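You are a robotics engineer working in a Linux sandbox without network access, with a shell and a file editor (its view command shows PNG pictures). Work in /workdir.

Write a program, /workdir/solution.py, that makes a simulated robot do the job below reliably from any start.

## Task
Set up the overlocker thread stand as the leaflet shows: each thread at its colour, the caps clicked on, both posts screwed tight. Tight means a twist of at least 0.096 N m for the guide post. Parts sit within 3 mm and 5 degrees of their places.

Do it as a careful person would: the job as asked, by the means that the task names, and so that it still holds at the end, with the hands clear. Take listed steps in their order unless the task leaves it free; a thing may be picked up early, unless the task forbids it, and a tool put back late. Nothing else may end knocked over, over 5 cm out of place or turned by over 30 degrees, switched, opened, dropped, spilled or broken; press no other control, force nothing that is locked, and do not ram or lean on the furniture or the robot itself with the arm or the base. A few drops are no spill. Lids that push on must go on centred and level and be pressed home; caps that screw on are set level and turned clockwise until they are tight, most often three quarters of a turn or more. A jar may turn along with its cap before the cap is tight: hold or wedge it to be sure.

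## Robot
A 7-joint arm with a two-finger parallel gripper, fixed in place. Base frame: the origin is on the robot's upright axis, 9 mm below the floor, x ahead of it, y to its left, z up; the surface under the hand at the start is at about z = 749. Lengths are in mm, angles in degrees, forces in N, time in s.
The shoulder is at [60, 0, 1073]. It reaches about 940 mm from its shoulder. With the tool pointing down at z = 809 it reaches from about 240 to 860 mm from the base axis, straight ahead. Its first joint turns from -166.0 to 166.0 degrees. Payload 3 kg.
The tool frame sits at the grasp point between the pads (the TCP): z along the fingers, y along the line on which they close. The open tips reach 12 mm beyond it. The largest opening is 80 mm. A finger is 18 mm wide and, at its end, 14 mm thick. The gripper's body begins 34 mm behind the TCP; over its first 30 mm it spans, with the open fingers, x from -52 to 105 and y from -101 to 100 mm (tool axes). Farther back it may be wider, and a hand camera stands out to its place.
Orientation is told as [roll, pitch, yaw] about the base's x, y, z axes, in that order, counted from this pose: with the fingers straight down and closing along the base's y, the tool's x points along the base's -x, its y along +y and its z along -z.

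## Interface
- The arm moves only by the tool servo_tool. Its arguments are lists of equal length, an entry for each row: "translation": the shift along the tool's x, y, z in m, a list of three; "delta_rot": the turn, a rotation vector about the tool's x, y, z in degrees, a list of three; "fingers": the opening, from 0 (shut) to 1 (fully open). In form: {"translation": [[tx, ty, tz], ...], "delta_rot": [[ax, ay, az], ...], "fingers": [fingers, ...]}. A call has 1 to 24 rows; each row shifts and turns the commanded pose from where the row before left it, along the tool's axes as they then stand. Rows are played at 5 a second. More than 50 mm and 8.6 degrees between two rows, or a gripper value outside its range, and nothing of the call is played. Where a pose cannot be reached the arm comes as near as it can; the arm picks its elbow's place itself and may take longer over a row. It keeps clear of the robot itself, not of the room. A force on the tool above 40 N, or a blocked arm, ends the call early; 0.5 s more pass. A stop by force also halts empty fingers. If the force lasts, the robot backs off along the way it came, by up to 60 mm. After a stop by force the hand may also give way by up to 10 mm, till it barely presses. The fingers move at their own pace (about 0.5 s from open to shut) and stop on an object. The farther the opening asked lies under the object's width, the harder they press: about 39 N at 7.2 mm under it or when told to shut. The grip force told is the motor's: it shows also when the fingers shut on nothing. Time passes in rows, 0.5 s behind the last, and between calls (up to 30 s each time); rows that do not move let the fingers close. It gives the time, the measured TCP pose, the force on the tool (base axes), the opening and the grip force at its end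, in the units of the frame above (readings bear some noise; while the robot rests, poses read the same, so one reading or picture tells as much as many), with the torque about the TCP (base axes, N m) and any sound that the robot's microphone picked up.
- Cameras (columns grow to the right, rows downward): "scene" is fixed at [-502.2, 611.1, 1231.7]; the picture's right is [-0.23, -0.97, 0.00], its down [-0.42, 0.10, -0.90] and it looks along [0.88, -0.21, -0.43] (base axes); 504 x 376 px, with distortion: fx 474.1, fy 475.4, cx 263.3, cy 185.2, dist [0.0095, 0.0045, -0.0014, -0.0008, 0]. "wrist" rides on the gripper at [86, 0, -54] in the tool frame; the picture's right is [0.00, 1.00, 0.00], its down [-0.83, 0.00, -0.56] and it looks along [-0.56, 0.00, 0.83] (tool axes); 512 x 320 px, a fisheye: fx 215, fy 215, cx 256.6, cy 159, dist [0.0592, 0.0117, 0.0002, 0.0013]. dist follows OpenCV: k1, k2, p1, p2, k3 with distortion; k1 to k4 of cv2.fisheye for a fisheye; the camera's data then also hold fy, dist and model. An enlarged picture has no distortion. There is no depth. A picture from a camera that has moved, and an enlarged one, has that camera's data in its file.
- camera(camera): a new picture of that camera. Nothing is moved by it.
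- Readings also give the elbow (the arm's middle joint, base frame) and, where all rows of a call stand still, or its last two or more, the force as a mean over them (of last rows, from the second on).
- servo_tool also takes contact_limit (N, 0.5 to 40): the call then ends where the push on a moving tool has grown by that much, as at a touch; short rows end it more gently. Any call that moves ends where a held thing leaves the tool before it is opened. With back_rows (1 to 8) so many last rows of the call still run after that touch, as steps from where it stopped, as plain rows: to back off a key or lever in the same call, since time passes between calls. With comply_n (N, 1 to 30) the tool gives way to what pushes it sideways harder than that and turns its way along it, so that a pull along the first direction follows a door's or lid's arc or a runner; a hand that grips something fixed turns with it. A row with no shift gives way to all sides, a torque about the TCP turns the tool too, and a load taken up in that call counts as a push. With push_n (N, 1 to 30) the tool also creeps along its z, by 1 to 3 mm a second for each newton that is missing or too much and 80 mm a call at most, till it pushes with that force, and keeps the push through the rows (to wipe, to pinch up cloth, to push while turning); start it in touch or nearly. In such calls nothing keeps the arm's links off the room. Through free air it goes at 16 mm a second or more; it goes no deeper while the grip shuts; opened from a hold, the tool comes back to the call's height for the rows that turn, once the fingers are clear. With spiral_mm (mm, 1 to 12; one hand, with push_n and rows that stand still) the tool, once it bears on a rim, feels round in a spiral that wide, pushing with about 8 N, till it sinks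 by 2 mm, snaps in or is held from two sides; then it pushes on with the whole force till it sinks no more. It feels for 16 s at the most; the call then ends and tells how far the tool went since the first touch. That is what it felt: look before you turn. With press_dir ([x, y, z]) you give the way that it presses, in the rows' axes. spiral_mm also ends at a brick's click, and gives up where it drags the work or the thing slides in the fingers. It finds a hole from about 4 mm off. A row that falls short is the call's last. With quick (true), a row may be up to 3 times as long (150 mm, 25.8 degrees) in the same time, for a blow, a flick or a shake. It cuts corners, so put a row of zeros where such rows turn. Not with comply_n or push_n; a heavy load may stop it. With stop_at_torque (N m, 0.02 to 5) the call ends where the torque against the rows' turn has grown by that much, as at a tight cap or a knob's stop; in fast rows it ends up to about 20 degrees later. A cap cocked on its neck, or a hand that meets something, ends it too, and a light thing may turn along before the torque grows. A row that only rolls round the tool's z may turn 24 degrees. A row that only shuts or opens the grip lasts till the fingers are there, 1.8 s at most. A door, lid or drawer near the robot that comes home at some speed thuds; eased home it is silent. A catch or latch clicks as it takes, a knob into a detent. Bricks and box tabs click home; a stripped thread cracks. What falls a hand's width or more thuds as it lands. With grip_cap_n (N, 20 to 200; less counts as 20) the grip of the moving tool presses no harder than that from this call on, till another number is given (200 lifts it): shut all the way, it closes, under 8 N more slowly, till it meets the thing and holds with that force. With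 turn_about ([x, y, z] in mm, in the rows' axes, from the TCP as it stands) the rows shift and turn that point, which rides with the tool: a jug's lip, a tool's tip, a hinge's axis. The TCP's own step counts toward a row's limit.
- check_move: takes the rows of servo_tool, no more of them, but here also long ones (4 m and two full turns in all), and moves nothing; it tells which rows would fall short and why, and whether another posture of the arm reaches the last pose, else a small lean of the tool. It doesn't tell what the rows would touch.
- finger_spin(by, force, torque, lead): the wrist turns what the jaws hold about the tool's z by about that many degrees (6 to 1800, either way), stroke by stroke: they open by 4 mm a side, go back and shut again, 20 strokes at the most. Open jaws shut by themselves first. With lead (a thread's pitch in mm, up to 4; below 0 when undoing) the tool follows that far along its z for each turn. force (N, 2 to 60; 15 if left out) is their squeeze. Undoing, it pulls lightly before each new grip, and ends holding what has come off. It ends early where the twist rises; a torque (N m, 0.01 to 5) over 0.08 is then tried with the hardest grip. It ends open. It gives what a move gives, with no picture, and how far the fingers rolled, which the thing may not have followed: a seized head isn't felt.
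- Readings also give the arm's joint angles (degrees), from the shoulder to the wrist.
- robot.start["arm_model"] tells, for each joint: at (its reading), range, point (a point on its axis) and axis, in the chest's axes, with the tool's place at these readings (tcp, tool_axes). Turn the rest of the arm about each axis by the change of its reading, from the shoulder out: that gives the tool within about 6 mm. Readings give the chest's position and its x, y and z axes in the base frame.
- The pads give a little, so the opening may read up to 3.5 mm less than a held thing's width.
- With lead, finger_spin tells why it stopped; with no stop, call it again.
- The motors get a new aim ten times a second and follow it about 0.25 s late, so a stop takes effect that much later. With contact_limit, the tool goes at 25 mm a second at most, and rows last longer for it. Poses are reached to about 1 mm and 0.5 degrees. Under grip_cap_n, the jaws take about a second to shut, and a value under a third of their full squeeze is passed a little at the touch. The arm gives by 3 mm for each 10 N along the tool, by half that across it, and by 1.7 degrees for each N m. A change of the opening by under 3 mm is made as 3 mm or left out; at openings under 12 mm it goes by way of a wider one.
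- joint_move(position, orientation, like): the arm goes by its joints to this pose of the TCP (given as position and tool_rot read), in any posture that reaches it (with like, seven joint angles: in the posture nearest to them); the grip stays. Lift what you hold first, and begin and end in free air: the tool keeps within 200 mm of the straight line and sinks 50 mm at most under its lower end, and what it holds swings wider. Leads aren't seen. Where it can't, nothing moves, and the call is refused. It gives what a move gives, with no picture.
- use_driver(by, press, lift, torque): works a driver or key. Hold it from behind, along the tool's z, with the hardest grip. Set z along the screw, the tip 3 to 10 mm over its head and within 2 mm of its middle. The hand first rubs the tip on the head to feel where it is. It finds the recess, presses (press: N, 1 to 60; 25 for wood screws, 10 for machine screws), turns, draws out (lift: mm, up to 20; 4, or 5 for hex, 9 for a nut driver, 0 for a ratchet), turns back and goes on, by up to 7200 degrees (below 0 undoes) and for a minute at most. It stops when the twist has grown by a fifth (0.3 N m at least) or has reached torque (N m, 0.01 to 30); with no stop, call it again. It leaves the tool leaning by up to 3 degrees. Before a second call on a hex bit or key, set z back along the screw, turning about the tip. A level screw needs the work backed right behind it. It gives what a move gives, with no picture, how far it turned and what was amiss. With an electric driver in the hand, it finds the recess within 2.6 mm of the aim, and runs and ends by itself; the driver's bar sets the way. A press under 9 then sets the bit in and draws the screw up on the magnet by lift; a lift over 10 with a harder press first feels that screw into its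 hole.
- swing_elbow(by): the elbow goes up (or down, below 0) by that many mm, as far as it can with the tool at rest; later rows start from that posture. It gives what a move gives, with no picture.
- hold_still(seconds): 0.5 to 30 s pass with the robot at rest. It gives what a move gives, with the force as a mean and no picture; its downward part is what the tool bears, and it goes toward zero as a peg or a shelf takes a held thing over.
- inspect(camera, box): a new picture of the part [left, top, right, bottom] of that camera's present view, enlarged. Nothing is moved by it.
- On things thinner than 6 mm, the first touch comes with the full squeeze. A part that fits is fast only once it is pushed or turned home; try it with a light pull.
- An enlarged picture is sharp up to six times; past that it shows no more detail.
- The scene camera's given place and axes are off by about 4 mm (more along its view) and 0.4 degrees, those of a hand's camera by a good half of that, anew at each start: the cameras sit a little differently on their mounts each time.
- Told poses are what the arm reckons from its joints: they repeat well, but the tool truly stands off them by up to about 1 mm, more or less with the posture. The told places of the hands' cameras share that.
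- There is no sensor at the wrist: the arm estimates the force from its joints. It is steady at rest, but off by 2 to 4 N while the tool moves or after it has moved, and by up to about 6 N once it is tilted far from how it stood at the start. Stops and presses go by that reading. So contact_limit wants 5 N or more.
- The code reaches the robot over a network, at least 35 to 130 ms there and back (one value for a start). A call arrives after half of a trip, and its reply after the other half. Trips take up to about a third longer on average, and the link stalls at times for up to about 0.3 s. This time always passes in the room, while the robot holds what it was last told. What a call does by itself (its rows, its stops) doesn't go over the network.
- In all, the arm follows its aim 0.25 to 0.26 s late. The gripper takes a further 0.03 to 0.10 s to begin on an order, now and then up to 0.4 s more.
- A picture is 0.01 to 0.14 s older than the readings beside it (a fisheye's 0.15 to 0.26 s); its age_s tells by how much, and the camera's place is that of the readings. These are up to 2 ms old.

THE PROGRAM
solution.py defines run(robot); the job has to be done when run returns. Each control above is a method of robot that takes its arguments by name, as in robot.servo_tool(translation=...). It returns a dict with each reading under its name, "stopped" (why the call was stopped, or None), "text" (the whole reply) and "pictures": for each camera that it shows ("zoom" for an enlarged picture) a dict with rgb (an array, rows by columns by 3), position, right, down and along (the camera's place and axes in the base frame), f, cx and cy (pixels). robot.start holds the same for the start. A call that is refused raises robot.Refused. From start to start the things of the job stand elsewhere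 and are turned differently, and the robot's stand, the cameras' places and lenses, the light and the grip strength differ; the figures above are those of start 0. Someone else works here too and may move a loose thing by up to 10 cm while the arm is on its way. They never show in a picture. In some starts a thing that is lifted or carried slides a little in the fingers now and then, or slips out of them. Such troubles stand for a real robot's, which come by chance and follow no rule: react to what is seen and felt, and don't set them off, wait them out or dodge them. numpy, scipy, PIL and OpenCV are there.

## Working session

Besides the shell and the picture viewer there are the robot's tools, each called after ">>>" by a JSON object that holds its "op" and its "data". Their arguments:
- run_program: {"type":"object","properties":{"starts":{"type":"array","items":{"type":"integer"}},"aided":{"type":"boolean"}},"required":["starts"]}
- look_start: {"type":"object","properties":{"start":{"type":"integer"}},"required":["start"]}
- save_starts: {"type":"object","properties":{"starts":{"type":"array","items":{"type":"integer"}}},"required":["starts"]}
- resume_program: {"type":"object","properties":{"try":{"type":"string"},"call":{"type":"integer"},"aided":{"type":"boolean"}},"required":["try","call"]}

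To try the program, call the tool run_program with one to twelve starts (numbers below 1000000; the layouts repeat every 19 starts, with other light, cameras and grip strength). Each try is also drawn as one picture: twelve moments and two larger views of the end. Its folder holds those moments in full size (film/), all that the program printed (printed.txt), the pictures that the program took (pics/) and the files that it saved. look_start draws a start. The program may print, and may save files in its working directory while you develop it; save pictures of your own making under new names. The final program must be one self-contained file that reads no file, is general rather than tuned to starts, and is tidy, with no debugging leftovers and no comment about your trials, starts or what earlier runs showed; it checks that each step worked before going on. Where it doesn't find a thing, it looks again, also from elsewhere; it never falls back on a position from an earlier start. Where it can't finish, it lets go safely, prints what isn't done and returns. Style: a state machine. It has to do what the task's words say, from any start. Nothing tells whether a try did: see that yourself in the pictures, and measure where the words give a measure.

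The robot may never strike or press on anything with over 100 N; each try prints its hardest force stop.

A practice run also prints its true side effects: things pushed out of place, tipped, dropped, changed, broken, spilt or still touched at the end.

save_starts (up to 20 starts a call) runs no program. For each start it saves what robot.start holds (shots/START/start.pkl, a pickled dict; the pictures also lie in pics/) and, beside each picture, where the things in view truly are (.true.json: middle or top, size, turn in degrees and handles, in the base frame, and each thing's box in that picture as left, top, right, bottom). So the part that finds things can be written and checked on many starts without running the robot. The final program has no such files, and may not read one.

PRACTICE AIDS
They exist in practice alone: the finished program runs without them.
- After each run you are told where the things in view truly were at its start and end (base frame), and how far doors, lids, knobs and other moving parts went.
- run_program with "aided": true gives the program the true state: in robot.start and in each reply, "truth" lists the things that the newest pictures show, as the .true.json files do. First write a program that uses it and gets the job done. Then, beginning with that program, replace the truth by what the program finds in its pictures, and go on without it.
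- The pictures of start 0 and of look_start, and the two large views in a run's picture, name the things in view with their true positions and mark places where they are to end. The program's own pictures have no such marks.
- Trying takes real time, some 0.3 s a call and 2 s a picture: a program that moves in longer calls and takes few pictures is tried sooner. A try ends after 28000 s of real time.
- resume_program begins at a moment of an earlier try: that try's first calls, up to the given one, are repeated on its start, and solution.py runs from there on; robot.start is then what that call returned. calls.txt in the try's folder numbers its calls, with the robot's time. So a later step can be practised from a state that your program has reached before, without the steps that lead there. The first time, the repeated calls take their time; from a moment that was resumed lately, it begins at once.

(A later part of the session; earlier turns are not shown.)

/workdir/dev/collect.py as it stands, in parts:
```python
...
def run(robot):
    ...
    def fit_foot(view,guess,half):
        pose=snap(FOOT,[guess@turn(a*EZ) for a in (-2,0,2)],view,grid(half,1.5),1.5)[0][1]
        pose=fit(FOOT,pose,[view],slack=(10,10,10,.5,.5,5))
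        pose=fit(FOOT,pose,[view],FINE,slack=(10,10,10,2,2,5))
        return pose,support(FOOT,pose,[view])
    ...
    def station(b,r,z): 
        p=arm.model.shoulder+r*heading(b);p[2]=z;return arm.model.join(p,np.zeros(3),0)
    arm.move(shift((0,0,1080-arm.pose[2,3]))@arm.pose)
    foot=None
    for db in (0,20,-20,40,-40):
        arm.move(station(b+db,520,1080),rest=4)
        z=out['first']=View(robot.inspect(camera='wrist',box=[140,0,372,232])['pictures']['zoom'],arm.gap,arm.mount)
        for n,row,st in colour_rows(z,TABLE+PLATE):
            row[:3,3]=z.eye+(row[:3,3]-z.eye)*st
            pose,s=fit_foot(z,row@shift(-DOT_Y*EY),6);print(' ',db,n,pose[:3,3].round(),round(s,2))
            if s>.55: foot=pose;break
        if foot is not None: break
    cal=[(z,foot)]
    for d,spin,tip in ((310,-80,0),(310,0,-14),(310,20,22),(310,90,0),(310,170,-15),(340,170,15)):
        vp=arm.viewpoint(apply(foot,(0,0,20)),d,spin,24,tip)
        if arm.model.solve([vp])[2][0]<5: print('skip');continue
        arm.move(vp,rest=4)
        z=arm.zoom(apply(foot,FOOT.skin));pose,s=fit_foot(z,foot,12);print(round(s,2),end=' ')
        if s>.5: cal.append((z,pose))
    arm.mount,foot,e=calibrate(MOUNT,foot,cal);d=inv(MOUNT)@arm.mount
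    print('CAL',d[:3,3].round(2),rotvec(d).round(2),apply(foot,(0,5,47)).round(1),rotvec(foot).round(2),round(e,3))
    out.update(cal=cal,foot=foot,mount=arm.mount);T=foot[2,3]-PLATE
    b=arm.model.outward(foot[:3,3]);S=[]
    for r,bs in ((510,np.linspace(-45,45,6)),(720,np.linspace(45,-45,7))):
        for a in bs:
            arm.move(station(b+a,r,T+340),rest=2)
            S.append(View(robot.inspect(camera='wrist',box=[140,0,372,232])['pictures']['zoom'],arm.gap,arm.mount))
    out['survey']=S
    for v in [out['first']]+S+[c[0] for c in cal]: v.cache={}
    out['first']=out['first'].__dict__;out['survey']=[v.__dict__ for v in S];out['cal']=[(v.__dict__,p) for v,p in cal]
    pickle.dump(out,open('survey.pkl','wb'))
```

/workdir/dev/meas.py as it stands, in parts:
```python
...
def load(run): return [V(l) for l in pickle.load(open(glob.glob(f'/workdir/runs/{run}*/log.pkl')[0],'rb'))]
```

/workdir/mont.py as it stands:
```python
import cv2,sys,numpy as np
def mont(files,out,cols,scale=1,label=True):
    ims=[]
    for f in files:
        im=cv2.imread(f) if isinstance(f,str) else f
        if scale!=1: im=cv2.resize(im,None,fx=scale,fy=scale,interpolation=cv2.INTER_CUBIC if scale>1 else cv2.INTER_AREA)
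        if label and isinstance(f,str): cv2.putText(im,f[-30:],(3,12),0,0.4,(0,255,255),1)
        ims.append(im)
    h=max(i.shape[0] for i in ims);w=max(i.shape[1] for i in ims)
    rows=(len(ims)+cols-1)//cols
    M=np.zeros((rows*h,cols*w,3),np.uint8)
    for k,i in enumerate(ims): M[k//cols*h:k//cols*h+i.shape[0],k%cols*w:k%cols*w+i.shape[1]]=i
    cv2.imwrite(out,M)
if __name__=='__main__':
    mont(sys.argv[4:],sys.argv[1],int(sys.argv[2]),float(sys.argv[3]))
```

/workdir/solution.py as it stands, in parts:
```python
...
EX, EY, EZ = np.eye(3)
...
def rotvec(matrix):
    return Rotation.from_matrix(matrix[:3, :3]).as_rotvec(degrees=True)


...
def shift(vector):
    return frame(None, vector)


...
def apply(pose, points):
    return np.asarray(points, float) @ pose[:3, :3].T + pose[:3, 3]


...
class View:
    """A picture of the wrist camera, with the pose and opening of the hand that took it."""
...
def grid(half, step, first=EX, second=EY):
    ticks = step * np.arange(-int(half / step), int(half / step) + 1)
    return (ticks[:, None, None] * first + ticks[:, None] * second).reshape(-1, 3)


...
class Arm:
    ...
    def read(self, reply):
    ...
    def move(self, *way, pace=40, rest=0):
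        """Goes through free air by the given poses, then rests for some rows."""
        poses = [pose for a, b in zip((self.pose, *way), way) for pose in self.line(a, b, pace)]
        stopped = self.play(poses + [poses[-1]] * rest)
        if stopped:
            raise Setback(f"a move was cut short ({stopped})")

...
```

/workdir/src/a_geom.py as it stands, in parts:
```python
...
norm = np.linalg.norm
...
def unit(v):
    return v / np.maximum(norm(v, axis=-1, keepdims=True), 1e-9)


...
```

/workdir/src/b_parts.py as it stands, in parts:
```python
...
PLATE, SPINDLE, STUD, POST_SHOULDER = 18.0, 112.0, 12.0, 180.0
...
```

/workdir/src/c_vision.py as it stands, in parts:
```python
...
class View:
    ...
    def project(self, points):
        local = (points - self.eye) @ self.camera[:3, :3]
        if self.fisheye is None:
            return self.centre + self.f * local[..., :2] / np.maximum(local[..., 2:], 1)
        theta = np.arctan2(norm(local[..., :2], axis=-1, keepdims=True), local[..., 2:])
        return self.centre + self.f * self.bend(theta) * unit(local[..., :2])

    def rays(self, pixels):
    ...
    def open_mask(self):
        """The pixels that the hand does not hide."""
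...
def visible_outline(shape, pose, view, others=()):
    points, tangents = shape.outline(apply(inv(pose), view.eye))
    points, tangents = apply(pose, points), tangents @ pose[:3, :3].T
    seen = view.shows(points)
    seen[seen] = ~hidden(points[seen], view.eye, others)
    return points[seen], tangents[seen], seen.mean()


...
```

View /workdir/pics/m1.png

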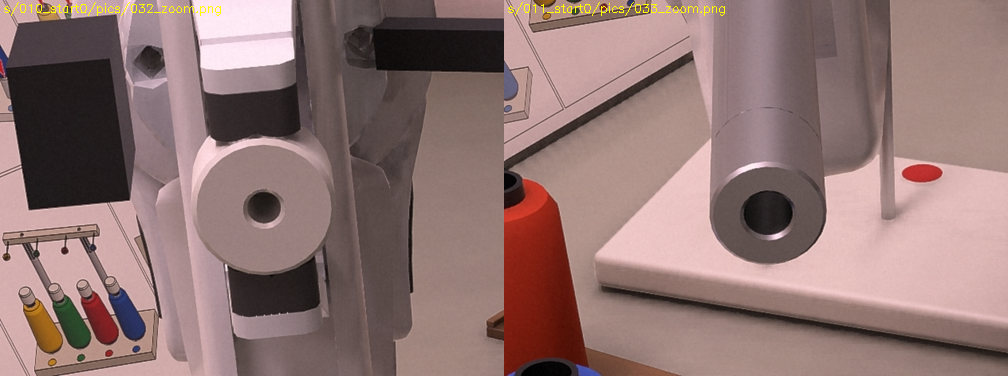

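>>> {"op": "run_program", "data": {"starts": [0], "aided": true}}

```text
start 0: the program ran to its end; ended at 506 s after 97 calls; force stops 0; side effects: none; picture: runs/012_start0/film.png
truly, at the start (base frame, mm): thread stand foot middle [347.0, 439.0, 814.0], turned 59.0 degrees; grey centring cone middle [590.0, 183.0, 773.0], turned -163.0 degrees; overlocker cone middle [147.0, 758.0, 802.0], turned -178.0 degrees; grey centring cone middle [604.0, 339.0, 770.0], turned -129.0 degrees; overlocker cone middle [230.0, 703.0, 802.0], turned 110.0 degrees; grey centring cone middle [694.0, 81.0, 773.0], turned -68.0 degrees; overlocker cone middle [271.0, 623.0, 802.0], turned -41.0 degrees; grey centring cone middle [536.0, 305.0, 767.0], turned 41.0 degrees; overlocker cone middle [136.0, 611.0, 802.0], turned 135.0 degrees; thread guide bar middle [565.0, 107.0, 768.0], turned -43.0 degrees; white spindle cap middle [25.0, 614.0, 764.0], turned 125.0 degrees; white spindle cap middle [72.0, 540.0, 764.0], turned 34.0 degrees; white spindle cap middle [110.0, 499.0, 764.0], turned -176.0 degrees; white spindle cap middle [215.0, 546.0, 764.0], turned -12.0 degrees; guide post middle [658.0, 277.0, 851.0], turned -43.0 degrees; guide post middle [731.0, 208.0, 851.0], turned -43.0 degrees
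truly, at the end (base frame, mm): thread stand foot middle [346.0, 440.0, 814.0], turned 59.0 degrees; grey centring cone middle [590.0, 183.0, 773.0], turned -163.0 degrees; overlocker cone middle [147.0, 758.0, 802.0], turned -178.0 degrees; grey centring cone middle [604.0, 339.0, 770.0], turned -129.0 degrees; overlocker cone middle [230.0, 703.0, 802.0], turned 110.0 degrees; grey centring cone middle [694.0, 81.0, 773.0], turned -68.0 degrees; overlocker cone middle [271.0, 623.0, 802.0], turned -41.0 degrees; grey centring cone middle [536.0, 305.0, 767.0], turned 41.0 degrees; overlocker cone middle [136.0, 611.0, 802.0], turned 135.0 degrees; thread guide bar middle [328.0, 450.0, 952.0], turned 59.0 degrees; white spindle cap middle [25.0, 614.0, 764.0], turned 125.0 degrees; white spindle cap middle [72.0, 540.0, 764.0], turned 34.0 degrees; white spindle cap middle [110.0, 499.0, 764.0], turned -176.0 degrees; white spindle cap middle [215.0, 546.0, 764.0], turned -12.0 degrees; guide post middle [273.0, 407.0, 863.0], turned -6.0 degrees; guide post middle [340.0, 520.0, 863.0], turned -14.0 degrees
 0.5, 1.1] [-0.02, -0.27, 0.24] 28.9  {'fingers rolled': 990.0, 'strokes': 7}
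[([347.0, 439.0, 814.0], 59.0, 0), ([273.0, 406.0, 863.0], -6.0, 0), ([341.0, 520.0, 864.0], 76.0, 0)]
  spin 0.1 t=284.7 [341.4, 519.3, 931.9] [0.1, -0.3, 0.7] [0.21, -0.01, 0.14] 28.8 the twist at the wrist rose to the torque asked for {'fingers rolled': 430.0, 'strokes': 5}
[([347.0, 439.0, 814.0], 59.0, 0), ([273.0, 406.0, 863.0], -6.0, 0), ([341.0, 520.0, 863.0], -5.0, 0)]
  spin 0.1 t=295.5 [341.6, 519.2, 931.9] [0.5, 1.3, 0.2] [-0.03, 0.2, -0.02] 28.8 the twist at the wrist rose to the torque asked for {'fingers rolled': 2.0, 'strokes': 2}
[([347.0, 439.0, 814.0], 59.0, 0), ([273.0, 406.0, 863.0], -6.0, 0), ([341.0, 520.0, 863.0], -7.0, 0)]
  spin 0.15 t=306.4 [341.7, 519.0, 932.1] [-1.4, 0.3, 0.9] [0.04, -0.08, 0.05] 28.8 the twist at the wrist rose to the torque asked for {'fingers rolled': 2.0, 'strokes': 2}
[([347.0, 439.0, 814.0], 59.0, 0), ([273.0, 406.0, 863.0], -6.0, 0), ([341.0, 520.0, 863.0], -11.0, 0)]
  spin 0.2 t=318.2 [341.2, 519.4, 932.3] [-2.0, 0.4, 0.3] [-0.01, -0.14, 0.02] 28.9 the twist at the wrist rose to the torque asked for {'fingers rolled': 1.0, 'strokes': 2}
[([347.0, 439.0, 814.0], 59.0, 0), ([273.0, 406.0, 863.0], -6.0, 0), ([341.0, 520.0, 863.0], -12.0, 0)]
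  spin 0.3 t=387.4 [341.6, 520.5, 941.5] [0.6, -0.1, 1.1] [0.05, -0.01, 0.17] 28.6  {'fingers rolled': 1050.0, 'strokes': 7}
[([346.0, 440.0, 814.0], 59.0, 0), ([273.0, 406.0, 863.0], -6.0, 0), ([340.0, 520.0, 863.0], -14.0, 0)]
  spin 0.45 t=422.0 [340.6, 520.5, 941.6] [-1.8, 1.6, 0.5] [-0.19, -0.15, 0.14] 28.3 it turns too hard, or the strokes slip, at about 0.27 N m {'fingers rolled': 220.0, 'strokes': 4}
[([346.0, 440.0, 814.0], 59.0, 0), ([273.0, 407.0, 863.0], -6.0, 0), ([340.0, 520.0, 863.0], -14.0, 0)]
  spin 0.7 t=446.7 [340.4, 520.2, 941.9] [-1.0, 1.0, 0.2] [-0.13, -0.08, 0.19] 28.3 it turns too hard, or the strokes slip, at about 0.41 N m {'fingers rolled': 134.0, 'strokes': 4}
[([346.0, 440.0, 814.0], 59.0, 0), ([273.0, 407.0, 863.0], -6.0, 0), ([340.0, 520.0, 863.0], -14.0, 0)]
 loc guide bar 0.89 [ 0.61 -0.51  0.22] 0.7
  grip [582.1, 124.8, 770.9] [-1.0, 0.6, 1.2] [0.06, -0.13, 0.13] 17.4  {}
 inhand 0.82 gap 17.4 [-0.81 -0.19  7.93] [  0.07  -0.33 -57.3 ]
193.7 0.6 ;193.7 0.6 ;191.9 1.3 ;191.0 1.3 ;190.1 2.7 ;189.0 0.6 ;187.8 0.5 ;186.6 1.0 ;185.5 1.2 ;185.5 1.2 ;184.4 -0.1 ;183.2 0.9 ;181.9 0.4 ;180.6 -0.2 ;180.1 0.7 ;180.1 2.7 ;180.0 5.9 ;180.0 9.0 ;180.0 12.0 ;180.0 12.6 ;
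```

```bash
cd /workdir && head -c 3000 runs/012_start0/printed.txt
```

```text
MOUNT [82.566, 1.768, -52.648, -26.817, -26.724, 87.095] FOOT [351.391, 436.759, 767.071, -0.017, -0.014, 59.242] 0.055
[([347.0, 439.0, 814.0], 59.0, 0), ([25.0, 614.0, 764.0], 125.0, 0), ([72.0, 540.0, 764.0], 34.0, 0), ([110.0, 499.0, 764.0], -176.0, 0), ([215.0, 546.0, 764.0], -12.0, 0)]
 loc guide post 0.86 [ 0.24  0.57 -0.36] 0.0
 inhand 0.95 gap 18.0 [ -0.24  -0.17 164.18] [  0.2   0.1 -57.3]
  in 4.1 [274.0, 406.1, 935.3] [-4.3, 0.6, -1.9] [0.09, -0.19, 0.24] 18.0 stopped in row 9: the force on the tool changed by as much a {}
  spin 0.15 t=117.2 [273.4, 406.5, 932.3] [-0.9, -0.5, -0.4] [0.02, -0.11, 0.0] 28.9  {'fingers rolled': 1170.0, 'strokes': 8}
[([347.0, 439.0, 814.0], 59.0, 0), ([273.0, 406.0, 863.0], -104.0, 0), ([731.0, 208.0, 851.0], -43.0, 0)]
  spin 0.15 t=149.9 [273.6, 406.4, 931.1] [-0.3, 0.6, 0.4] [-0.13, -0.08, 0.15] 28.9 the twist at the wrist rose to the torque asked for {'fingers rolled': 261.0, 'strokes': 4}
[([347.0, 439.0, 814.0], 59.0, 0), ([273.0, 406.0, 863.0], -6.0, 0), ([731.0, 208.0, 851.0], -43.0, 0)]
 loc guide post 0.88 [-0.4   0.29  0.29] 0.1
 inhand 0.94 gap 18.0 [ -2.12  -0.03 164.74] [  0.46   0.04 -57.3 ]
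  in 4.1 [340.9, 519.1, 935.9] [-1.2, 0.2, 1.2] [-0.13, -0.16, 0.05] 18.0 stopped in row 10: the force on the tool changed by as much  {}
  spin 0.1 t=240.3 [341.3, 519.8, 932.8] [-0.9, 0.5, 1.1] [-0.02, -0.27, 0.24] 28.9  {'fingers rolled': 990.0, 'strokes': 7}
[([347.0, 439.0, 814.0], 59.0, 0), ([273.0, 406.0, 863.0], -6.0, 0), ([341.0, 520.0, 864.0], 76.0, 0)]
  spin 0.1 t=284.7 [341.4, 519.3, 931.9] [0.1, -0.3, 0.7] [0.21, -0.01, 0.14] 28.8 the twist at the wrist rose to the torque asked for {'fingers rolled': 430.0, 'strokes': 5}
[([347.0, 439.0, 814.0], 59.0, 0), ([273.0, 406.0, 863.0], -6.0, 0), ([341.0, 520.0, 863.0], -5.0, 0)]
  spin 0.1 t=295.5 [341.6, 519.2, 931.9] [0.5, 1.3, 0.2] [-0.03, 0.2, -0.02] 28.8 the twist at the wrist rose to the torque asked for {'fingers rolled': 2.0, 'strokes': 2}
[([347.0, 439.0, 814.0], 59.0, 0), ([273.0, 406.0, 863.0], -6.0, 0), ([341.0, 520.0, 863.0], -7.0, 0)]
  spin 0.15 t=306.4 [341.7, 519.0, 932.1] [-1.4, 0.3, 0.9] [0.04, -0.08, 0.05] 28.8 the twist at the wrist rose to the torque asked for {'fingers rolled': 2.0, 'strokes': 2}
[([347.0, 439.0, 814.0], 59.0, 0), ([273.0, 406.0, 863.0], -6.0, 0), ([341.0, 520.0, 863.0], -11.0, 0)]
  spin 0.2 t=318.2 [341.2, 519.4, 932.3] [-2.0, 0.4, 0.3] [-0.01, -0.14, 0.02] 28.9 the twist at the wrist rose to the torque asked for {'fingers rolled': 1.0, 'strokes': 2}
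[([347.0, 439.0, 814.0], 59.0, 0), ([273.0, 406.0, 863.0], -6.0, 0), ([341.0, 520.0, 863.0], -12.0, 0)]
  spin 0.3 t=387.4 [341.6, 520.5, 941.5] [0.6, -0.1, 1.1] [0.05, -0.01, 0.17] 28.6  {'fingers rolled': 1050.0, 'strokes': 7}
[([346.0, 440.0, 814.0], 59.0, 0), ([273.0, 406.0, 863.0], -6.0, 0), ([340.0, 520.0, 863.0], -14.0, 0)]
  spin 0.45 t=422.0 [340.6, 520.5, 941.6] [-1.8, 1.6, 0.5] [-0.19, -0.15, 0.14] 28.3 it turns too hard, or the strokes slip, at 
```

```bash
cd /workdir && python3 - <<'EOF'
s=open('dev/collect.py').read()
s=s.replace("for a in (-2,0,2)],view,grid(half,1.5),1.5)[0][1]","for a in (-2,0,2)],[view],grid(half,1.5),1.5)[0]")
s=s.replace("""            arm.move(station(b+a,r,T+340),rest=2)
            S.append(View(robot.inspect(camera='wrist',box=[140,0,372,232])['pictures']['zoom'],arm.gap,arm.mount))
""","""            for dy in (0,30):
                arm.move(station(b+a,r,T+340)@shift(dy*EY*(1 if r<600 else -1)),rest=4)
                S.append(View(robot.inspect(camera='wrist',box=[140,0,372,232])['pictures']['zoom'],arm.gap,arm.mount))
            for t in robot.camera(camera='wrist')['truth'] if r<600 else ():
                if t['centre'] not in [x['centre'] for x in TR]: TR.append(t)
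    out['truth']=TR;out['start']={k:v for k,v in robot.start.items()}
""").replace("S=[]\n","S=[];TR=list(robot.start['truth'])\n").replace(";print(' ',db,n,pose[:3,3].round(),round(s,2))","").replace(";print(round(s,2),end=' ')","").replace("print('skip');","")
s=s.replace("print('CAL',d[:3,3].round(2),rotvec(d).round(2),apply(foot,(0,5,47)).round(1),rotvec(foot).round(2),round(e,3))","print(len(cal),round(e,3))")
open('dev/collect.py','w').write(s)
EOF
cat src/[a-e]_*.py dev/collect.py > solution.py
```

```text
(no output)
```

>>> {"op": "run_program", "data": {"starts": [21,23,26,27,29,31,33,34,35,36,37], "aided": true}}

```text
start 21: the program ran to its end; ended at 85 s after 74 calls; force stops 0; side effects: none; picture: runs/013_start21/film.png
truly, at the start (base frame, mm): thread stand foot middle [506.0, 432.0, 808.0], turned 53.0 degrees; grey centring cone middle [742.0, 330.0, 767.0], turned -102.0 degrees; overlocker cone middle [415.0, 775.0, 797.0], turned 89.0 degrees; grey centring cone middle [697.0, 219.0, 767.0], turned 34.0 degrees; overlocker cone middle [383.0, 626.0, 797.0], turned 50.0 degrees; grey centring cone middle [646.0, 262.0, 767.0], turned 42.0 degrees; overlocker cone middle [336.0, 706.0, 797.0], turned 42.0 degrees; grey centring cone middle [765.0, 220.0, 767.0], turned -153.0 degrees; overlocker cone middle [250.0, 832.0, 767.0], turned 37.0 degrees; thread guide bar middle [619.0, 132.0, 763.0], turned -56.0 degrees; white spindle cap middle [264.0, 689.0, 759.0], turned 38.0 degrees; white spindle cap middle [252.0, 625.0, 759.0], turned 34.0 degrees; white spindle cap middle [287.0, 599.0, 759.0], turned -57.0 degrees; white spindle cap middle [319.0, 520.0, 759.0], turned -2.0 degrees; guide post middle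 [745.0, 279.0, 845.0], turned -56.0 degrees; guide post middle [802.0, 197.0, 845.0], turned -56.0 degrees
truly, at the end (base frame, mm): thread stand foot middle [506.0, 432.0, 808.0], turned 53.0 degrees; grey centring cone middle [742.0, 330.0, 767.0], turned -102.0 degrees; overlocker cone middle [415.0, 775.0, 797.0], turned 89.0 degrees; grey centring cone middle [697.0, 219.0, 767.0], turned 34.0 degrees; overlocker cone middle [383.0, 626.0, 797.0], turned 50.0 degrees; grey centring cone middle [646.0, 262.0, 767.0], turned 42.0 degrees; overlocker cone middle [336.0, 706.0, 797.0], turned 42.0 degrees; grey centring cone middle [765.0, 220.0, 767.0], turned -153.0 degrees; overlocker cone middle [250.0, 832.0, 767.0], turned 37.0 degrees; thread guide bar middle [619.0, 132.0, 763.0], turned -56.0 degrees; white spindle cap middle [264.0, 689.0, 759.0], turned 38.0 degrees; white spindle cap middle [252.0, 625.0, 759.0], turned 34.0 degrees; white spindle cap middle [287.0, 599.0, 759.0], turned -57.0 degrees; white spindle cap middle [319.0, 520.0, 759.0], turned -2.0 degrees; guide post middle [745.0, 279.0, 845.0], turned -56.0 degrees; guide post middle [802.0, 197.0, 845.0], turned -56.0 degrees
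7 0.1

start 23: the program ran to its end; ended at 84 s after 74 calls; force stops 0; side effects: none; picture: runs/013_start23/film.png
truly, at the start (base frame, mm): thread stand foot middle [400.0, 393.0, 798.0], turned 17.0 degrees; grey centring cone middle [547.0, 324.0, 755.0], turned -54.0 degrees; overlocker cone middle [236.0, 729.0, 787.0], turned 139.0 degrees; grey centring cone middle [595.0, 154.0, 757.0], turned -172.0 degrees; overlocker cone middle [287.0, 572.0, 787.0], turned -175.0 degrees; grey centring cone middle [713.0, 151.0, 757.0], turned 21.0 degrees; overlocker cone middle [324.0, 676.0, 787.0], turned 134.0 degrees; grey centring cone middle [612.0, 350.0, 757.0], turned -64.0 degrees; overlocker cone middle [58.0, 717.0, 757.0], turned -128.0 degrees; thread guide bar middle [521.0, 124.0, 753.0], turned -48.0 degrees; white spindle cap middle [70.0, 629.0, 747.0], turned 149.0 degrees; white spindle cap middle [130.0, 567.0, 749.0], turned -133.0 degrees; white spindle cap middle [237.0, 630.0, 749.0], turned 49.0 degrees; white spindle cap middle [204.0, 520.0, 749.0], turned -122.0 degrees; guide post middle [628.0, 286.0, 835.0], turned -48.0 degrees; guide post middle [694.0, 211.0, 835.0], turned -48.0 degrees
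truly, at the end (base frame, mm): thread stand foot middle [400.0, 393.0, 798.0], turned 17.0 degrees; grey centring cone middle [547.0, 324.0, 755.0], turned -54.0 degrees; overlocker cone middle [236.0, 729.0, 787.0], turned 139.0 degrees; grey centring cone middle [595.0, 154.0, 757.0], turned -172.0 degrees; overlocker cone middle [287.0, 572.0, 787.0], turned -175.0 degrees; grey centring cone middle [713.0, 151.0, 757.0], turned 21.0 degrees; overlocker cone middle [324.0, 676.0, 787.0], turned 134.0 degrees; grey centring cone middle [612.0, 350.0, 757.0], turned -64.0 degrees; overlocker cone middle [58.0, 717.0, 757.0], turned -128.0 degrees; thread guide bar middle [521.0, 124.0, 753.0], turned -48.0 degrees; white spindle cap middle [70.0, 629.0, 747.0], turned 149.0 degrees; white spindle cap middle [130.0, 567.0, 749.0], turned -133.0 degrees; white spindle cap middle [237.0, 630.0, 749.0], turned 49.0 degrees; white spindle cap middle [204.0, 520.0, 749.0], turned -122.0 degrees; guide post middle [628.0, 286.0, 835.0], turned -48.0 degrees; guide post middle [694.0, 211.0, 835.0], turned -48.0 degrees
7 0.134

start 26: the program ran to its end; ended at 87 s after 74 calls; force stops 0; side effects: none; picture: runs/013_start26/film.png
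truly, at the start (base frame, mm): thread stand foot middle [513.0, 303.0, 805.0], turned -171.0 degrees; grey centring cone middle [769.0, 146.0, 764.0], turned 158.0 degrees; overlocker cone middle [364.0, 684.0, 794.0], turned -77.0 degrees; grey centring cone middle [842.0, 29.0, 762.0], turned 97.0 degrees; overlocker cone middle [328.0, 426.0, 794.0], turned -12.0 degrees; grey centring cone middle [659.0, 225.0, 762.0], turned -64.0 degrees; overlocker cone middle [441.0, 537.0, 794.0], turned -55.0 degrees; grey centring cone middle [640.0, 157.0, 764.0], turned -81.0 degrees; overlocker cone middle [197.0, 692.0, 764.0], turned -139.0 degrees; thread guide bar middle [595.0, 12.0, 760.0], turned -53.0 degrees; white spindle cap middle [210.0, 570.0, 756.0], turned -55.0 degrees; white spindle cap middle [221.0, 522.0, 756.0], turned -180.0 degrees; white spindle cap middle [383.0, 564.0, 756.0], turned 38.0 degrees; white spindle cap middle [385.0, 480.0, 756.0], turned -122.0 degrees; guide post middle [716.0, 164.0, 842.0], turned -53.0 degrees; guide post middle [775.0, 84.0, 842.0], turned -53.0 degrees
truly, at the end (base frame, mm): thread stand foot middle [513.0, 303.0, 805.0], turned -171.0 degrees; grey centring cone middle [769.0, 146.0, 764.0], turned 158.0 degrees; overlocker cone middle [364.0, 684.0, 794.0], turned -77.0 degrees; grey centring cone middle [842.0, 29.0, 762.0], turned 97.0 degrees; overlocker cone middle [328.0, 426.0, 794.0], turned -12.0 degrees; grey centring cone middle [659.0, 225.0, 762.0], turned -64.0 degrees; overlocker cone middle [441.0, 537.0, 794.0], turned -55.0 degrees; grey centring cone middle [640.0, 157.0, 764.0], turned -81.0 degrees; overlocker cone middle [197.0, 692.0, 764.0], turned -139.0 degrees; thread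 guide bar middle [595.0, 12.0, 760.0], turned -53.0 degrees; white spindle cap middle [210.0, 570.0, 756.0], turned -55.0 degrees; white spindle cap middle [221.0, 522.0, 756.0], turned -180.0 degrees; white spindle cap middle [383.0, 564.0, 756.0], turned 38.0 degrees; white spindle cap middle [385.0, 480.0, 756.0], turned -122.0 degrees; guide post middle [716.0, 164.0, 842.0], turned -53.0 degrees; guide post middle [775.0, 84.0, 842.0], turned -53.0 degrees
7 0.076

start 27: the program ran to its end; ended at 87 s after 74 calls; force stops 0; side effects: none; picture: runs/013_start27/film.png
truly, at the start (base frame, mm): thread stand foot middle [510.0, 401.0, 801.0], turned 37.0 degrees; grey centring cone middle [749.0, 241.0, 760.0], turned -77.0 degrees; overlocker cone middle [397.0, 812.0, 790.0], turned 68.0 degrees; grey centring cone middle [699.0, 330.0, 760.0], turned 46.0 degrees; overlocker cone middle [381.0, 642.0, 790.0], turned -155.0 degrees; grey centring cone middle [813.0, 163.0, 760.0], turned -92.0 degrees; overlocker cone middle [548.0, 602.0, 760.0], turned -139.0 degrees; grey centring cone middle [634.0, 309.0, 759.0], turned 27.0 degrees; overlocker cone middle [290.0, 709.0, 790.0], turned 121.0 degrees; thread guide bar middle [630.0, 133.0, 756.0], turned -48.0 degrees; white spindle cap middle [214.0, 758.0, 751.0], turned 142.0 degrees; white spindle cap middle [167.0, 646.0, 746.0], turned 34.0 degrees; white spindle cap middle [286.0, 620.0, 752.0], turned -54.0 degrees; white spindle cap middle [349.0, 540.0, 749.0], turned -25.0 degrees; guide post middle [735.0, 296.0, 838.0], turned -48.0 degrees; guide post middle [802.0, 222.0, 838.0], turned -48.0 degrees
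truly, at the end (base frame, mm): thread stand foot middle [510.0, 401.0, 801.0], turned 37.0 degrees; grey centring cone middle [749.0, 241.0, 760.0], turned -77.0 degrees; overlocker cone middle [397.0, 812.0, 790.0], turned 68.0 degrees; grey centring cone middle [699.0, 330.0, 760.0], turned 46.0 degrees; overlocker cone middle [381.0, 642.0, 790.0], turned -155.0 degrees; grey centring cone middle [813.0, 163.0, 760.0], turned -92.0 degrees; overlocker cone middle [548.0, 602.0, 760.0], turned -139.0 degrees; grey centring cone middle [634.0, 309.0, 759.0], turned 27.0 degrees; overlocker cone middle [290.0, 709.0, 790.0], turned 121.0 degrees; thread guide bar middle [630.0, 133.0, 756.0], turned -48.0 degrees; white spindle cap middle [214.0, 758.0, 751.0], turned 142.0 degrees; white spindle cap middle [167.0, 646.0, 746.0], turned 34.0 degrees; white spindle cap middle [286.0, 620.0, 752.0], turned -54.0 degrees; white spindle cap middle [349.0, 540.0, 749.0], turned -25.0 degrees; guide post middle [735.0, 296.0, 838.0], turned -48.0 degrees; guide post middle [802.0, 222.0, 838.0], turned -48.0 degrees
7 0.107

start 29: the program ran to its end; ended at 82 s after 74 calls; force stops 0; side effects: none; picture: runs/013_start29/film.png
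truly, at the start (base frame, mm): thread stand foot middle [527.0, 288.0, 798.0], turned 28.0 degrees; grey centring cone middle [721.0, 104.0, 757.0], turned -67.0 degrees; overlocker cone middle [574.0, 568.0, 787.0], turned -79.0 degrees; grey centring cone middle [607.0, -72.0, 757.0], turned 74.0 degrees; overlocker cone middle [540.0, 720.0, 757.0], turned 22.0 degrees; grey centring cone middle [698.0, -110.0, 757.0], turned -7.0 degrees; overlocker cone middle [594.0, 470.0, 787.0], turned -79.0 degrees; grey centring cone middle [665.0, 90.0, 757.0], turned 22.0 degrees; overlocker cone middle [480.0, 724.0, 757.0], turned -173.0 degrees; thread guide bar middle [523.0, -48.0, 753.0], turned -81.0 degrees; white spindle cap middle [367.0, 586.0, 749.0], turned 110.0 degrees; white spindle cap middle [395.0, 526.0, 749.0], turned -100.0 degrees; white spindle cap middle [435.0, 486.0, 749.0], turned -87.0 degrees; white spindle cap middle [500.0, 458.0, 749.0], turned -137.0 degrees; guide post middle [699.0, 33.0, 835.0], turned -81.0 degrees; guide post middle [716.0, -66.0, 835.0], turned -81.0 degrees
truly, at the end (base frame, mm): thread stand foot middle [527.0, 288.0, 798.0], turned 28.0 degrees; grey centring cone middle [721.0, 104.0, 757.0], turned -67.0 degrees; overlocker cone middle [574.0, 568.0, 787.0], turned -79.0 degrees; grey centring cone middle [607.0, -72.0, 757.0], turned 74.0 degrees; overlocker cone middle [540.0, 720.0, 757.0], turned 22.0 degrees; grey centring cone middle [698.0, -110.0, 757.0], turned -7.0 degrees; overlocker cone middle [594.0, 470.0, 787.0], turned -79.0 degrees; grey centring cone middle [665.0, 90.0, 757.0], turned 22.0 degrees; overlocker cone middle [480.0, 724.0, 757.0], turned -173.0 degrees; thread guide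 bar middle [523.0, -48.0, 753.0], turned -81.0 degrees; white spindle cap middle [367.0, 586.0, 749.0], turned 110.0 degrees; white spindle cap middle [395.0, 526.0, 749.0], turned -100.0 degrees; white spindle cap middle [435.0, 486.0, 749.0], turned -87.0 degrees; white spindle cap middle [500.0, 458.0, 749.0], turned -137.0 degrees; guide post middle [699.0, 33.0, 835.0], turned -81.0 degrees; guide post middle [716.0, -66.0, 835.0], turned -81.0 degrees
7 0.094

start 31: the program ran to its end; ended at 83 s after 74 calls; force stops 0; side effects: none; picture: runs/013_start31/film.png
truly, at the start (base frame, mm): thread stand foot middle [355.0, 435.0, 800.0], turned -133.0 degrees; grey centring cone middle [551.0, 385.0, 759.0], turned 75.0 degrees; overlocker cone middle [151.0, 733.0, 789.0], turned 114.0 degrees; grey centring cone middle [597.0, 436.0, 759.0], turned 109.0 degrees; overlocker cone middle [192.0, 593.0, 789.0], turned -36.0 degrees; grey centring cone middle [798.0, 279.0, 753.0], turned -18.0 degrees; overlocker cone middle [240.0, 661.0, 789.0], turned 115.0 degrees; grey centring cone middle [673.0, 168.0, 757.0], turned 42.0 degrees; overlocker cone middle [111.0, 651.0, 789.0], turned -36.0 degrees; thread guide bar middle [528.0, 212.0, 755.0], turned -45.0 degrees; white spindle cap middle [7.0, 587.0, 750.0], turned -97.0 degrees; white spindle cap middle [107.0, 578.0, 751.0], turned -96.0 degrees; white spindle cap middle [141.0, 489.0, 751.0], turned 88.0 degrees; white spindle cap middle [235.0, 549.0, 751.0], turned -46.0 degrees; guide post middle [625.0, 380.0, 837.0], turned -45.0 degrees; guide post middle [696.0, 309.0, 837.0], turned -45.0 degrees
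truly, at the end (base frame, mm): thread stand foot middle [355.0, 435.0, 800.0], turned -133.0 degrees; grey centring cone middle [551.0, 385.0, 759.0], turned 75.0 degrees; overlocker cone middle [151.0, 733.0, 789.0], turned 114.0 degrees; grey centring cone middle [597.0, 436.0, 759.0], turned 109.0 degrees; overlocker cone middle [192.0, 593.0, 789.0], turned -36.0 degrees; grey centring cone middle [798.0, 279.0, 753.0], turned -18.0 degrees; overlocker cone middle [240.0, 661.0, 789.0], turned 115.0 degrees; grey centring cone middle [673.0, 168.0, 757.0], turned 42.0 degrees; overlocker cone middle [111.0, 651.0, 789.0], turned -36.0 degrees; thread guide bar middle [528.0, 212.0, 755.0], turned -45.0 degrees; white spindle cap middle [7.0, 587.0, 750.0], turned -97.0 degrees; white spindle cap middle [107.0, 578.0, 751.0], turned -96.0 degrees; white spindle cap middle [141.0, 489.0, 751.0], turned 88.0 degrees; white spindle cap middle [235.0, 549.0, 751.0], turned -46.0 degrees; guide post middle [625.0, 380.0, 837.0], turned -45.0 degrees; guide post middle [696.0, 309.0, 837.0], turned -45.0 degrees
7 0.086

start 33: the program ran to its end; ended at 83 s after 72 calls; force stops 0; side effects: none; picture: runs/013_start33/film.png
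truly, at the start (base frame, mm): thread stand foot middle [663.0, 241.0, 798.0], turned -80.0 degrees; grey centring cone middle [674.0, 6.0, 757.0], turned -171.0 degrees; overlocker cone middle [572.0, 559.0, 787.0], turned -75.0 degrees; grey centring cone middle [659.0, -101.0, 757.0], turned 118.0 degrees; overlocker cone middle [515.0, 426.0, 787.0], turned -53.0 degrees; grey centring cone middle [747.0, -152.0, 757.0], turned 82.0 degrees; overlocker cone middle [625.0, 434.0, 787.0], turned 65.0 degrees; grey centring cone middle [653.0, -198.0, 754.0], turned -25.0 degrees; overlocker cone middle [538.0, 629.0, 787.0], turned -96.0 degrees; thread guide bar middle [551.0, -85.0, 753.0], turned -75.0 degrees; white spindle cap middle [458.0, 632.0, 747.0], turned 77.0 degrees; white spindle cap middle [394.0, 573.0, 749.0], turned 113.0 degrees; white spindle cap middle [457.0, 489.0, 749.0], turned -75.0 degrees; white spindle cap middle [407.0, 397.0, 749.0], turned 73.0 degrees; guide post middle [720.0, 11.0, 835.0], turned -75.0 degrees; guide post middle [745.0, -86.0, 835.0], turned -75.0 degrees
truly, at the end (base frame, mm): thread stand foot middle [663.0, 241.0, 798.0], turned -80.0 degrees; grey centring cone middle [674.0, 6.0, 757.0], turned -171.0 degrees; overlocker cone middle [572.0, 559.0, 787.0], turned -75.0 degrees; grey centring cone middle [659.0, -101.0, 757.0], turned 118.0 degrees; overlocker cone middle [515.0, 426.0, 787.0], turned -53.0 degrees; grey centring cone middle [747.0, -152.0, 757.0], turned 82.0 degrees; overlocker cone middle [625.0, 434.0, 787.0], turned 65.0 degrees; grey centring cone middle [653.0, -198.0, 754.0], turned -25.0 degrees; overlocker cone middle [538.0, 629.0, 787.0], turned -96.0 degrees; thread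 guide bar middle [551.0, -85.0, 753.0], turned -75.0 degrees; white spindle cap middle [458.0, 632.0, 747.0], turned 77.0 degrees; white spindle cap middle [394.0, 573.0, 749.0], turned 113.0 degrees; white spindle cap middle [457.0, 489.0, 749.0], turned -75.0 degrees; white spindle cap middle [407.0, 397.0, 749.0], turned 73.0 degrees; guide post middle [720.0, 11.0, 835.0], turned -75.0 degrees; guide post middle [745.0, -86.0, 835.0], turned -75.0 degrees
6 0.1

start 34: the program ran to its end; ended at 87 s after 72 calls; force stops 0; side effects: none; picture: runs/013_start34/film.png
truly, at the start (base frame, mm): thread stand foot middle [487.0, 503.0, 806.0], turned -53.0 degrees; grey centring cone middle [841.0, 260.0, 764.0], turned -13.0 degrees; overlocker cone middle [291.0, 566.0, 795.0], turned 48.0 degrees; grey centring cone middle [635.0, 367.0, 765.0], turned -151.0 degrees; overlocker cone middle [241.0, 623.0, 795.0], turned -39.0 degrees; grey centring cone middle [739.0, 283.0, 765.0], turned 109.0 degrees; overlocker cone middle [333.0, 658.0, 795.0], turned -39.0 degrees; grey centring cone middle [799.0, 193.0, 762.0], turned -36.0 degrees; overlocker cone middle [48.0, 729.0, 766.0], turned -131.0 degrees; thread guide bar middle [622.0, 192.0, 761.0], turned -39.0 degrees; white spindle cap middle [96.0, 678.0, 756.0], turned 137.0 degrees; white spindle cap middle [198.0, 673.0, 757.0], turned -15.0 degrees; white spindle cap middle [183.0, 521.0, 757.0], turned 178.0 degrees; white spindle cap middle [238.0, 516.0, 757.0], turned -39.0 degrees; guide post middle [701.0, 369.0, 843.0], turned -39.0 degrees; guide post middle [779.0, 306.0, 843.0], turned -39.0 degrees
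truly, at the end (base frame, mm): thread stand foot middle [487.0, 503.0, 806.0], turned -53.0 degrees; grey centring cone middle [841.0, 260.0, 764.0], turned -13.0 degrees; overlocker cone middle [291.0, 566.0, 795.0], turned 48.0 degrees; grey centring cone middle [635.0, 367.0, 765.0], turned -151.0 degrees; overlocker cone middle [241.0, 623.0, 795.0], turned -39.0 degrees; grey centring cone middle [739.0, 283.0, 765.0], turned 109.0 degrees; overlocker cone middle [333.0, 658.0, 795.0], turned -39.0 degrees; grey centring cone middle [799.0, 193.0, 762.0], turned -36.0 degrees; overlocker cone middle [48.0, 729.0, 766.0], turned -131.0 degrees; thread guide bar middle [622.0, 192.0, 761.0], turned -39.0 degrees; white spindle cap middle [96.0, 678.0, 756.0], turned 137.0 degrees; white spindle cap middle [198.0, 673.0, 757.0], turned -15.0 degrees; white spindle cap middle [183.0, 521.0, 757.0], turned 178.0 degrees; white spindle cap middle [238.0, 516.0, 757.0], turned -39.0 degrees; guide post middle [701.0, 369.0, 843.0], turned -39.0 degrees; guide post middle [779.0, 306.0, 843.0], turned -39.0 degrees
6 0.112

start 35: the program ran to its end; ended at 83 s after 74 calls; force stops 0; side effects: none; picture: runs/013_start35/film.png
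truly, at the start (base frame, mm): thread stand foot middle [396.0, 505.0, 813.0], turned 55.0 degrees; grey centring cone middle [564.0, 368.0, 772.0], turned 28.0 degrees; overlocker cone middle [312.0, 749.0, 801.0], turned -32.0 degrees; grey centring cone middle [715.0, 321.0, 772.0], turned -111.0 degrees; overlocker cone middle [229.0, 672.0, 801.0], turned -48.0 degrees; grey centring cone middle [628.0, 264.0, 772.0], turned -150.0 degrees; overlocker cone middle [325.0, 644.0, 801.0], turned 23.0 degrees; grey centring cone middle [661.0, 212.0, 769.0], turned 25.0 degrees; overlocker cone middle [89.0, 703.0, 801.0], turned -52.0 degrees; thread guide bar middle [494.0, 240.0, 767.0], turned -46.0 degrees; white spindle cap middle [200.0, 789.0, 763.0], turned 153.0 degrees; white spindle cap middle [132.0, 653.0, 763.0], turned -48.0 degrees; white spindle cap middle [153.0, 611.0, 763.0], turned -66.0 degrees; white spindle cap middle [262.0, 592.0, 763.0], turned -66.0 degrees; guide post middle [595.0, 406.0, 850.0], turned -46.0 degrees; guide post middle [664.0, 334.0, 850.0], turned -46.0 degrees
truly, at the end (base frame, mm): thread stand foot middle [396.0, 505.0, 813.0], turned 55.0 degrees; grey centring cone middle [564.0, 368.0, 772.0], turned 28.0 degrees; overlocker cone middle [312.0, 749.0, 801.0], turned -32.0 degrees; grey centring cone middle [715.0, 321.0, 772.0], turned -111.0 degrees; overlocker cone middle [229.0, 672.0, 801.0], turned -48.0 degrees; grey centring cone middle [628.0, 264.0, 772.0], turned -150.0 degrees; overlocker cone middle [325.0, 644.0, 801.0], turned 23.0 degrees; grey centring cone middle [661.0, 212.0, 769.0], turned 25.0 degrees; overlocker cone middle [89.0, 703.0, 801.0], turned -52.0 degrees; thread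 guide bar middle [494.0, 240.0, 767.0], turned -46.0 degrees; white spindle cap middle [200.0, 789.0, 763.0], turned 153.0 degrees; white spindle cap middle [132.0, 653.0, 763.0], turned -48.0 degrees; white spindle cap middle [153.0, 611.0, 763.0], turned -66.0 degrees; white spindle cap middle [262.0, 592.0, 763.0], turned -66.0 degrees; guide post middle [595.0, 406.0, 850.0], turned -46.0 degrees; guide post middle [664.0, 334.0, 850.0], turned -46.0 degrees
7 0.072

start 36: the program ran to its end; ended at 87 s after 74 calls; force stops 0; side effects: none; picture: runs/013_start36/film.png
truly, at the start (base frame, mm): thread stand foot middle [460.0, 383.0, 812.0], turned 92.0 degrees; grey centring cone middle [688.0, 130.0, 771.0], turned 122.0 degrees; overlocker cone middle [356.0, 710.0, 800.0], turned -52.0 degrees; grey centring cone middle [861.0, 121.0, 765.0], turned -54.0 degrees; overlocker cone middle [396.0, 589.0, 800.0], turned -28.0 degrees; grey centring cone middle [734.0, 82.0, 771.0], turned 143.0 degrees; overlocker cone middle [314.0, 767.0, 800.0], turned 32.0 degrees; grey centring cone middle [715.0, 199.0, 771.0], turned -97.0 degrees; overlocker cone middle [190.0, 785.0, 771.0], turned 46.0 degrees; thread guide bar middle [595.0, 112.0, 766.0], turned -52.0 degrees; white spindle cap middle [158.0, 688.0, 759.0], turned -162.0 degrees; white spindle cap middle [194.0, 608.0, 762.0], turned 36.0 degrees; white spindle cap middle [258.0, 560.0, 762.0], turned -52.0 degrees; white spindle cap middle [280.0, 513.0, 762.0], turned 152.0 degrees; guide post middle [711.0, 267.0, 849.0], turned -52.0 degrees; guide post middle [773.0, 189.0, 849.0], turned -52.0 degrees
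truly, at the end (base frame, mm): thread stand foot middle [460.0, 383.0, 812.0], turned 92.0 degrees; grey centring cone middle [688.0, 130.0, 771.0], turned 122.0 degrees; overlocker cone middle [356.0, 710.0, 800.0], turned -52.0 degrees; grey centring cone middle [861.0, 121.0, 765.0], turned -54.0 degrees; overlocker cone middle [396.0, 589.0, 800.0], turned -28.0 degrees; grey centring cone middle [734.0, 82.0, 771.0], turned 143.0 degrees; overlocker cone middle [314.0, 767.0, 800.0], turned 32.0 degrees; grey centring cone middle [715.0, 199.0, 771.0], turned -97.0 degrees; overlocker cone middle [190.0, 785.0, 771.0], turned 46.0 degrees; thread guide bar middle [595.0, 112.0, 766.0], turned -52.0 degrees; white spindle cap middle [158.0, 688.0, 759.0], turned -162.0 degrees; white spindle cap middle [194.0, 608.0, 762.0], turned 36.0 degrees; white spindle cap middle [258.0, 560.0, 762.0], turned -52.0 degrees; white spindle cap middle [280.0, 513.0, 762.0], turned 152.0 degrees; guide post middle [711.0, 267.0, 849.0], turned -52.0 degrees; guide post middle [773.0, 189.0, 849.0], turned -52.0 degrees
7 0.082

start 37: the program ran to its end; ended at 86 s after 74 calls; force stops 0; side effects: none; picture: runs/013_start37/film.png
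truly, at the start (base frame, mm): thread stand foot middle [561.0, 206.0, 812.0], turned -78.0 degrees; grey centring cone middle [631.0, -25.0, 771.0], turned -159.0 degrees; overlocker cone middle [543.0, 624.0, 801.0], turned 44.0 degrees; grey centring cone middle [587.0, 33.0, 769.0], turned 160.0 degrees; overlocker cone middle [461.0, 486.0, 801.0], turned -73.0 degrees; grey centring cone middle [699.0, 23.0, 771.0], turned -97.0 degrees; overlocker cone middle [557.0, 462.0, 801.0], turned -73.0 degrees; grey centring cone middle [582.0, -232.0, 768.0], turned 105.0 degrees; overlocker cone middle [432.0, 582.0, 801.0], turned -73.0 degrees; thread guide bar middle [490.0, -105.0, 767.0], turned -86.0 degrees; white spindle cap middle [371.0, 571.0, 763.0], turned 46.0 degrees; white spindle cap middle [365.0, 511.0, 763.0], turned -73.0 degrees; white spindle cap middle [382.0, 455.0, 763.0], turned -73.0 degrees; white spindle cap middle [387.0, 374.0, 763.0], turned 74.0 degrees; guide post middle [673.0, -41.0, 849.0], turned -86.0 degrees; guide post middle [681.0, -141.0, 849.0], turned -86.0 degrees
truly, at the end (base frame, mm): thread stand foot middle [561.0, 206.0, 812.0], turned -78.0 degrees; grey centring cone middle [631.0, -25.0, 771.0], turned -159.0 degrees; overlocker cone middle [543.0, 624.0, 801.0], turned 44.0 degrees; grey centring cone middle [587.0, 33.0, 769.0], turned 160.0 degrees; overlocker cone middle [461.0, 486.0, 801.0], turned -73.0 degrees; grey centring cone middle [699.0, 23.0, 771.0], turned -97.0 degrees; overlocker cone middle [557.0, 462.0, 801.0], turned -73.0 degrees; grey centring cone middle [582.0, -232.0, 768.0], turned 105.0 degrees; overlocker cone middle [432.0, 582.0, 801.0], turned -73.0 degrees; thread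 guide bar middle [490.0, -105.0, 767.0], turned -86.0 degrees; white spindle cap middle [371.0, 571.0, 763.0], turned 46.0 degrees; white spindle cap middle [365.0, 511.0, 763.0], turned -73.0 degrees; white spindle cap middle [382.0, 455.0, 763.0], turned -73.0 degrees; white spindle cap middle [387.0, 374.0, 763.0], turned 74.0 degrees; guide post middle [673.0, -41.0, 849.0], turned -86.0 degrees; guide post middle [681.0, -141.0, 849.0], turned -86.0 degrees
7 0.126
```

```bash
cd /workdir && cat > dev/lib.py <<'EOF'
import glob,pickle,json,sys,time
for f in sorted(glob.glob('/workdir/src/[a-z]_*.py')): exec(compile(open(f).read(),f,'exec'))
sys.path.insert(0,'/workdir')
from mont import mont
cv2.setNumThreads(1)
np.set_printoptions(precision=2,suppress=True,linewidth=170)
def mk(d):
    v=View.__new__(View);v.__dict__=dict(d);v.cache={};return v
def survey(s):
    d=pickle.load(open(glob.glob(f'/workdir/runs/0*_start{s}/survey.pkl')[0],'rb'))
    d['survey']=[mk(v) for v in d['survey']];d['cal']=[(mk(v),p) for v,p in d['cal']]
    if 'truth' not in d:
        d['truth']=json.load(open(f'/workdir/shots/{s}/pics/000_scene.true.json'))['things'];d['start']=pickle.load(open(f'/workdir/shots/{s}/start.pkl','rb'))
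    return d
def draw(v,items,text='',others=()):
    im=v.rgb[:,:,::-1].copy()
    for sh,pose in items:
        for u in v.project(visible_outline(sh,pose,v,others)[0]): cv2.circle(im,tuple((u*8).astype(int)),7,(0,255,0),-1,cv2.LINE_AA,3)
    cv2.putText(im,text,(3,14),0,0.5,(255,0,255),1);return im
SS=[0,1,3,5,6,8,9,10,11,13,15]
S2=[21,23,26,27,29,31,33,34,35,36,37]
EOF
cat >> src/c_vision.py <<'EOF'


def stereo_points(first, second):
    """Points in the room from the corners that two pictures, taken side by side, share."""
    greys = [cv2.GaussianBlur(np.log(view.rgb.mean(2, dtype=np.float32) + 10), (0, 0), 0.8)
             for view in (first, second)]
    a, b = (np.clip(128 + 250 * (grey - cv2.GaussianBlur(grey, (0, 0), 12)), 0, 255).astype(np.uint8)
            for grey in greys)
    inner = cv2.erode(first.open_mask().astype(np.uint8), np.ones((21, 21)))
    here = cv2.goodFeaturesToTrack(a, 1200, 0.01, 5, mask=inner)
    if here is None:
        return np.zeros((0, 3))
    there, found, _ = cv2.calcOpticalFlowPyrLK(a, b, here, None, winSize=(15, 15), maxLevel=4)
    back, _, _ = cv2.calcOpticalFlowPyrLK(b, a, there, None, winSize=(15, 15), maxLevel=4)
    u, v = first.rays(here[:, 0]), second.rays(there[:, 0])
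    base, normal = second.eye - first.eye, np.cross(u, v)
    depth = (np.cross(base, v) * normal).sum(1) / np.maximum((normal ** 2).sum(1), 1e-9)
    good = ((found[:, 0] > 0) & (norm(back - here, axis=2)[:, 0] < 0.3) & (depth > 100)
            & (np.abs((unit(np.cross(base, u)) * v).sum(1)) * first.f < 1.5))
    return (first.eye + depth[:, None] * u)[good]
EOF
cat > dev/t4.py <<'EOF'
exec(open('/workdir/dev/lib.py').read())
ims=[]
for s in S2[:6]:
    d=survey(s);T=d['foot'][2,3]-PLATE;S=d['survey'];t=time.time()
    P=np.vstack([stereo_points(a,b) for a,b in zip(S[::2],S[1::2])])
    print(s,len(P),round(time.time()-t,1),[(x['name'],x['centre'],x['size'],x['yaw']) for x in d['truth'] if not any(k in x['name'] for k in ('cone','cap','post','bar','foot'))])
    im=np.zeros((450,450,3),np.uint8)
    for p in P[np.argsort(P[:,2])]:
        h=p[2]-T;c=(90,0,0) if h<-15 else (90,90,90) if h<18 else tuple(int(x) for x in cv2.applyColorMap(np.uint8([[min(255,60+h*.7)]]),cv2.COLORMAP_JET)[0,0])
        cv2.circle(im,(int((1150-p[1])/3.6),int((1300-p[0])/3.6)),1,c,-1)
    ims.append(im)
mont(ims,'/workdir/pics/m1.png',3)
EOF
OMP_NUM_THREADS=1 python3 dev/t4.py
```

```text
21 2529 0.4 []
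23 3345 0.5 []
26 2759 0.4 []
27 2356 0.3 []
29 2666 0.4 []
31 2635 0.4 []
```

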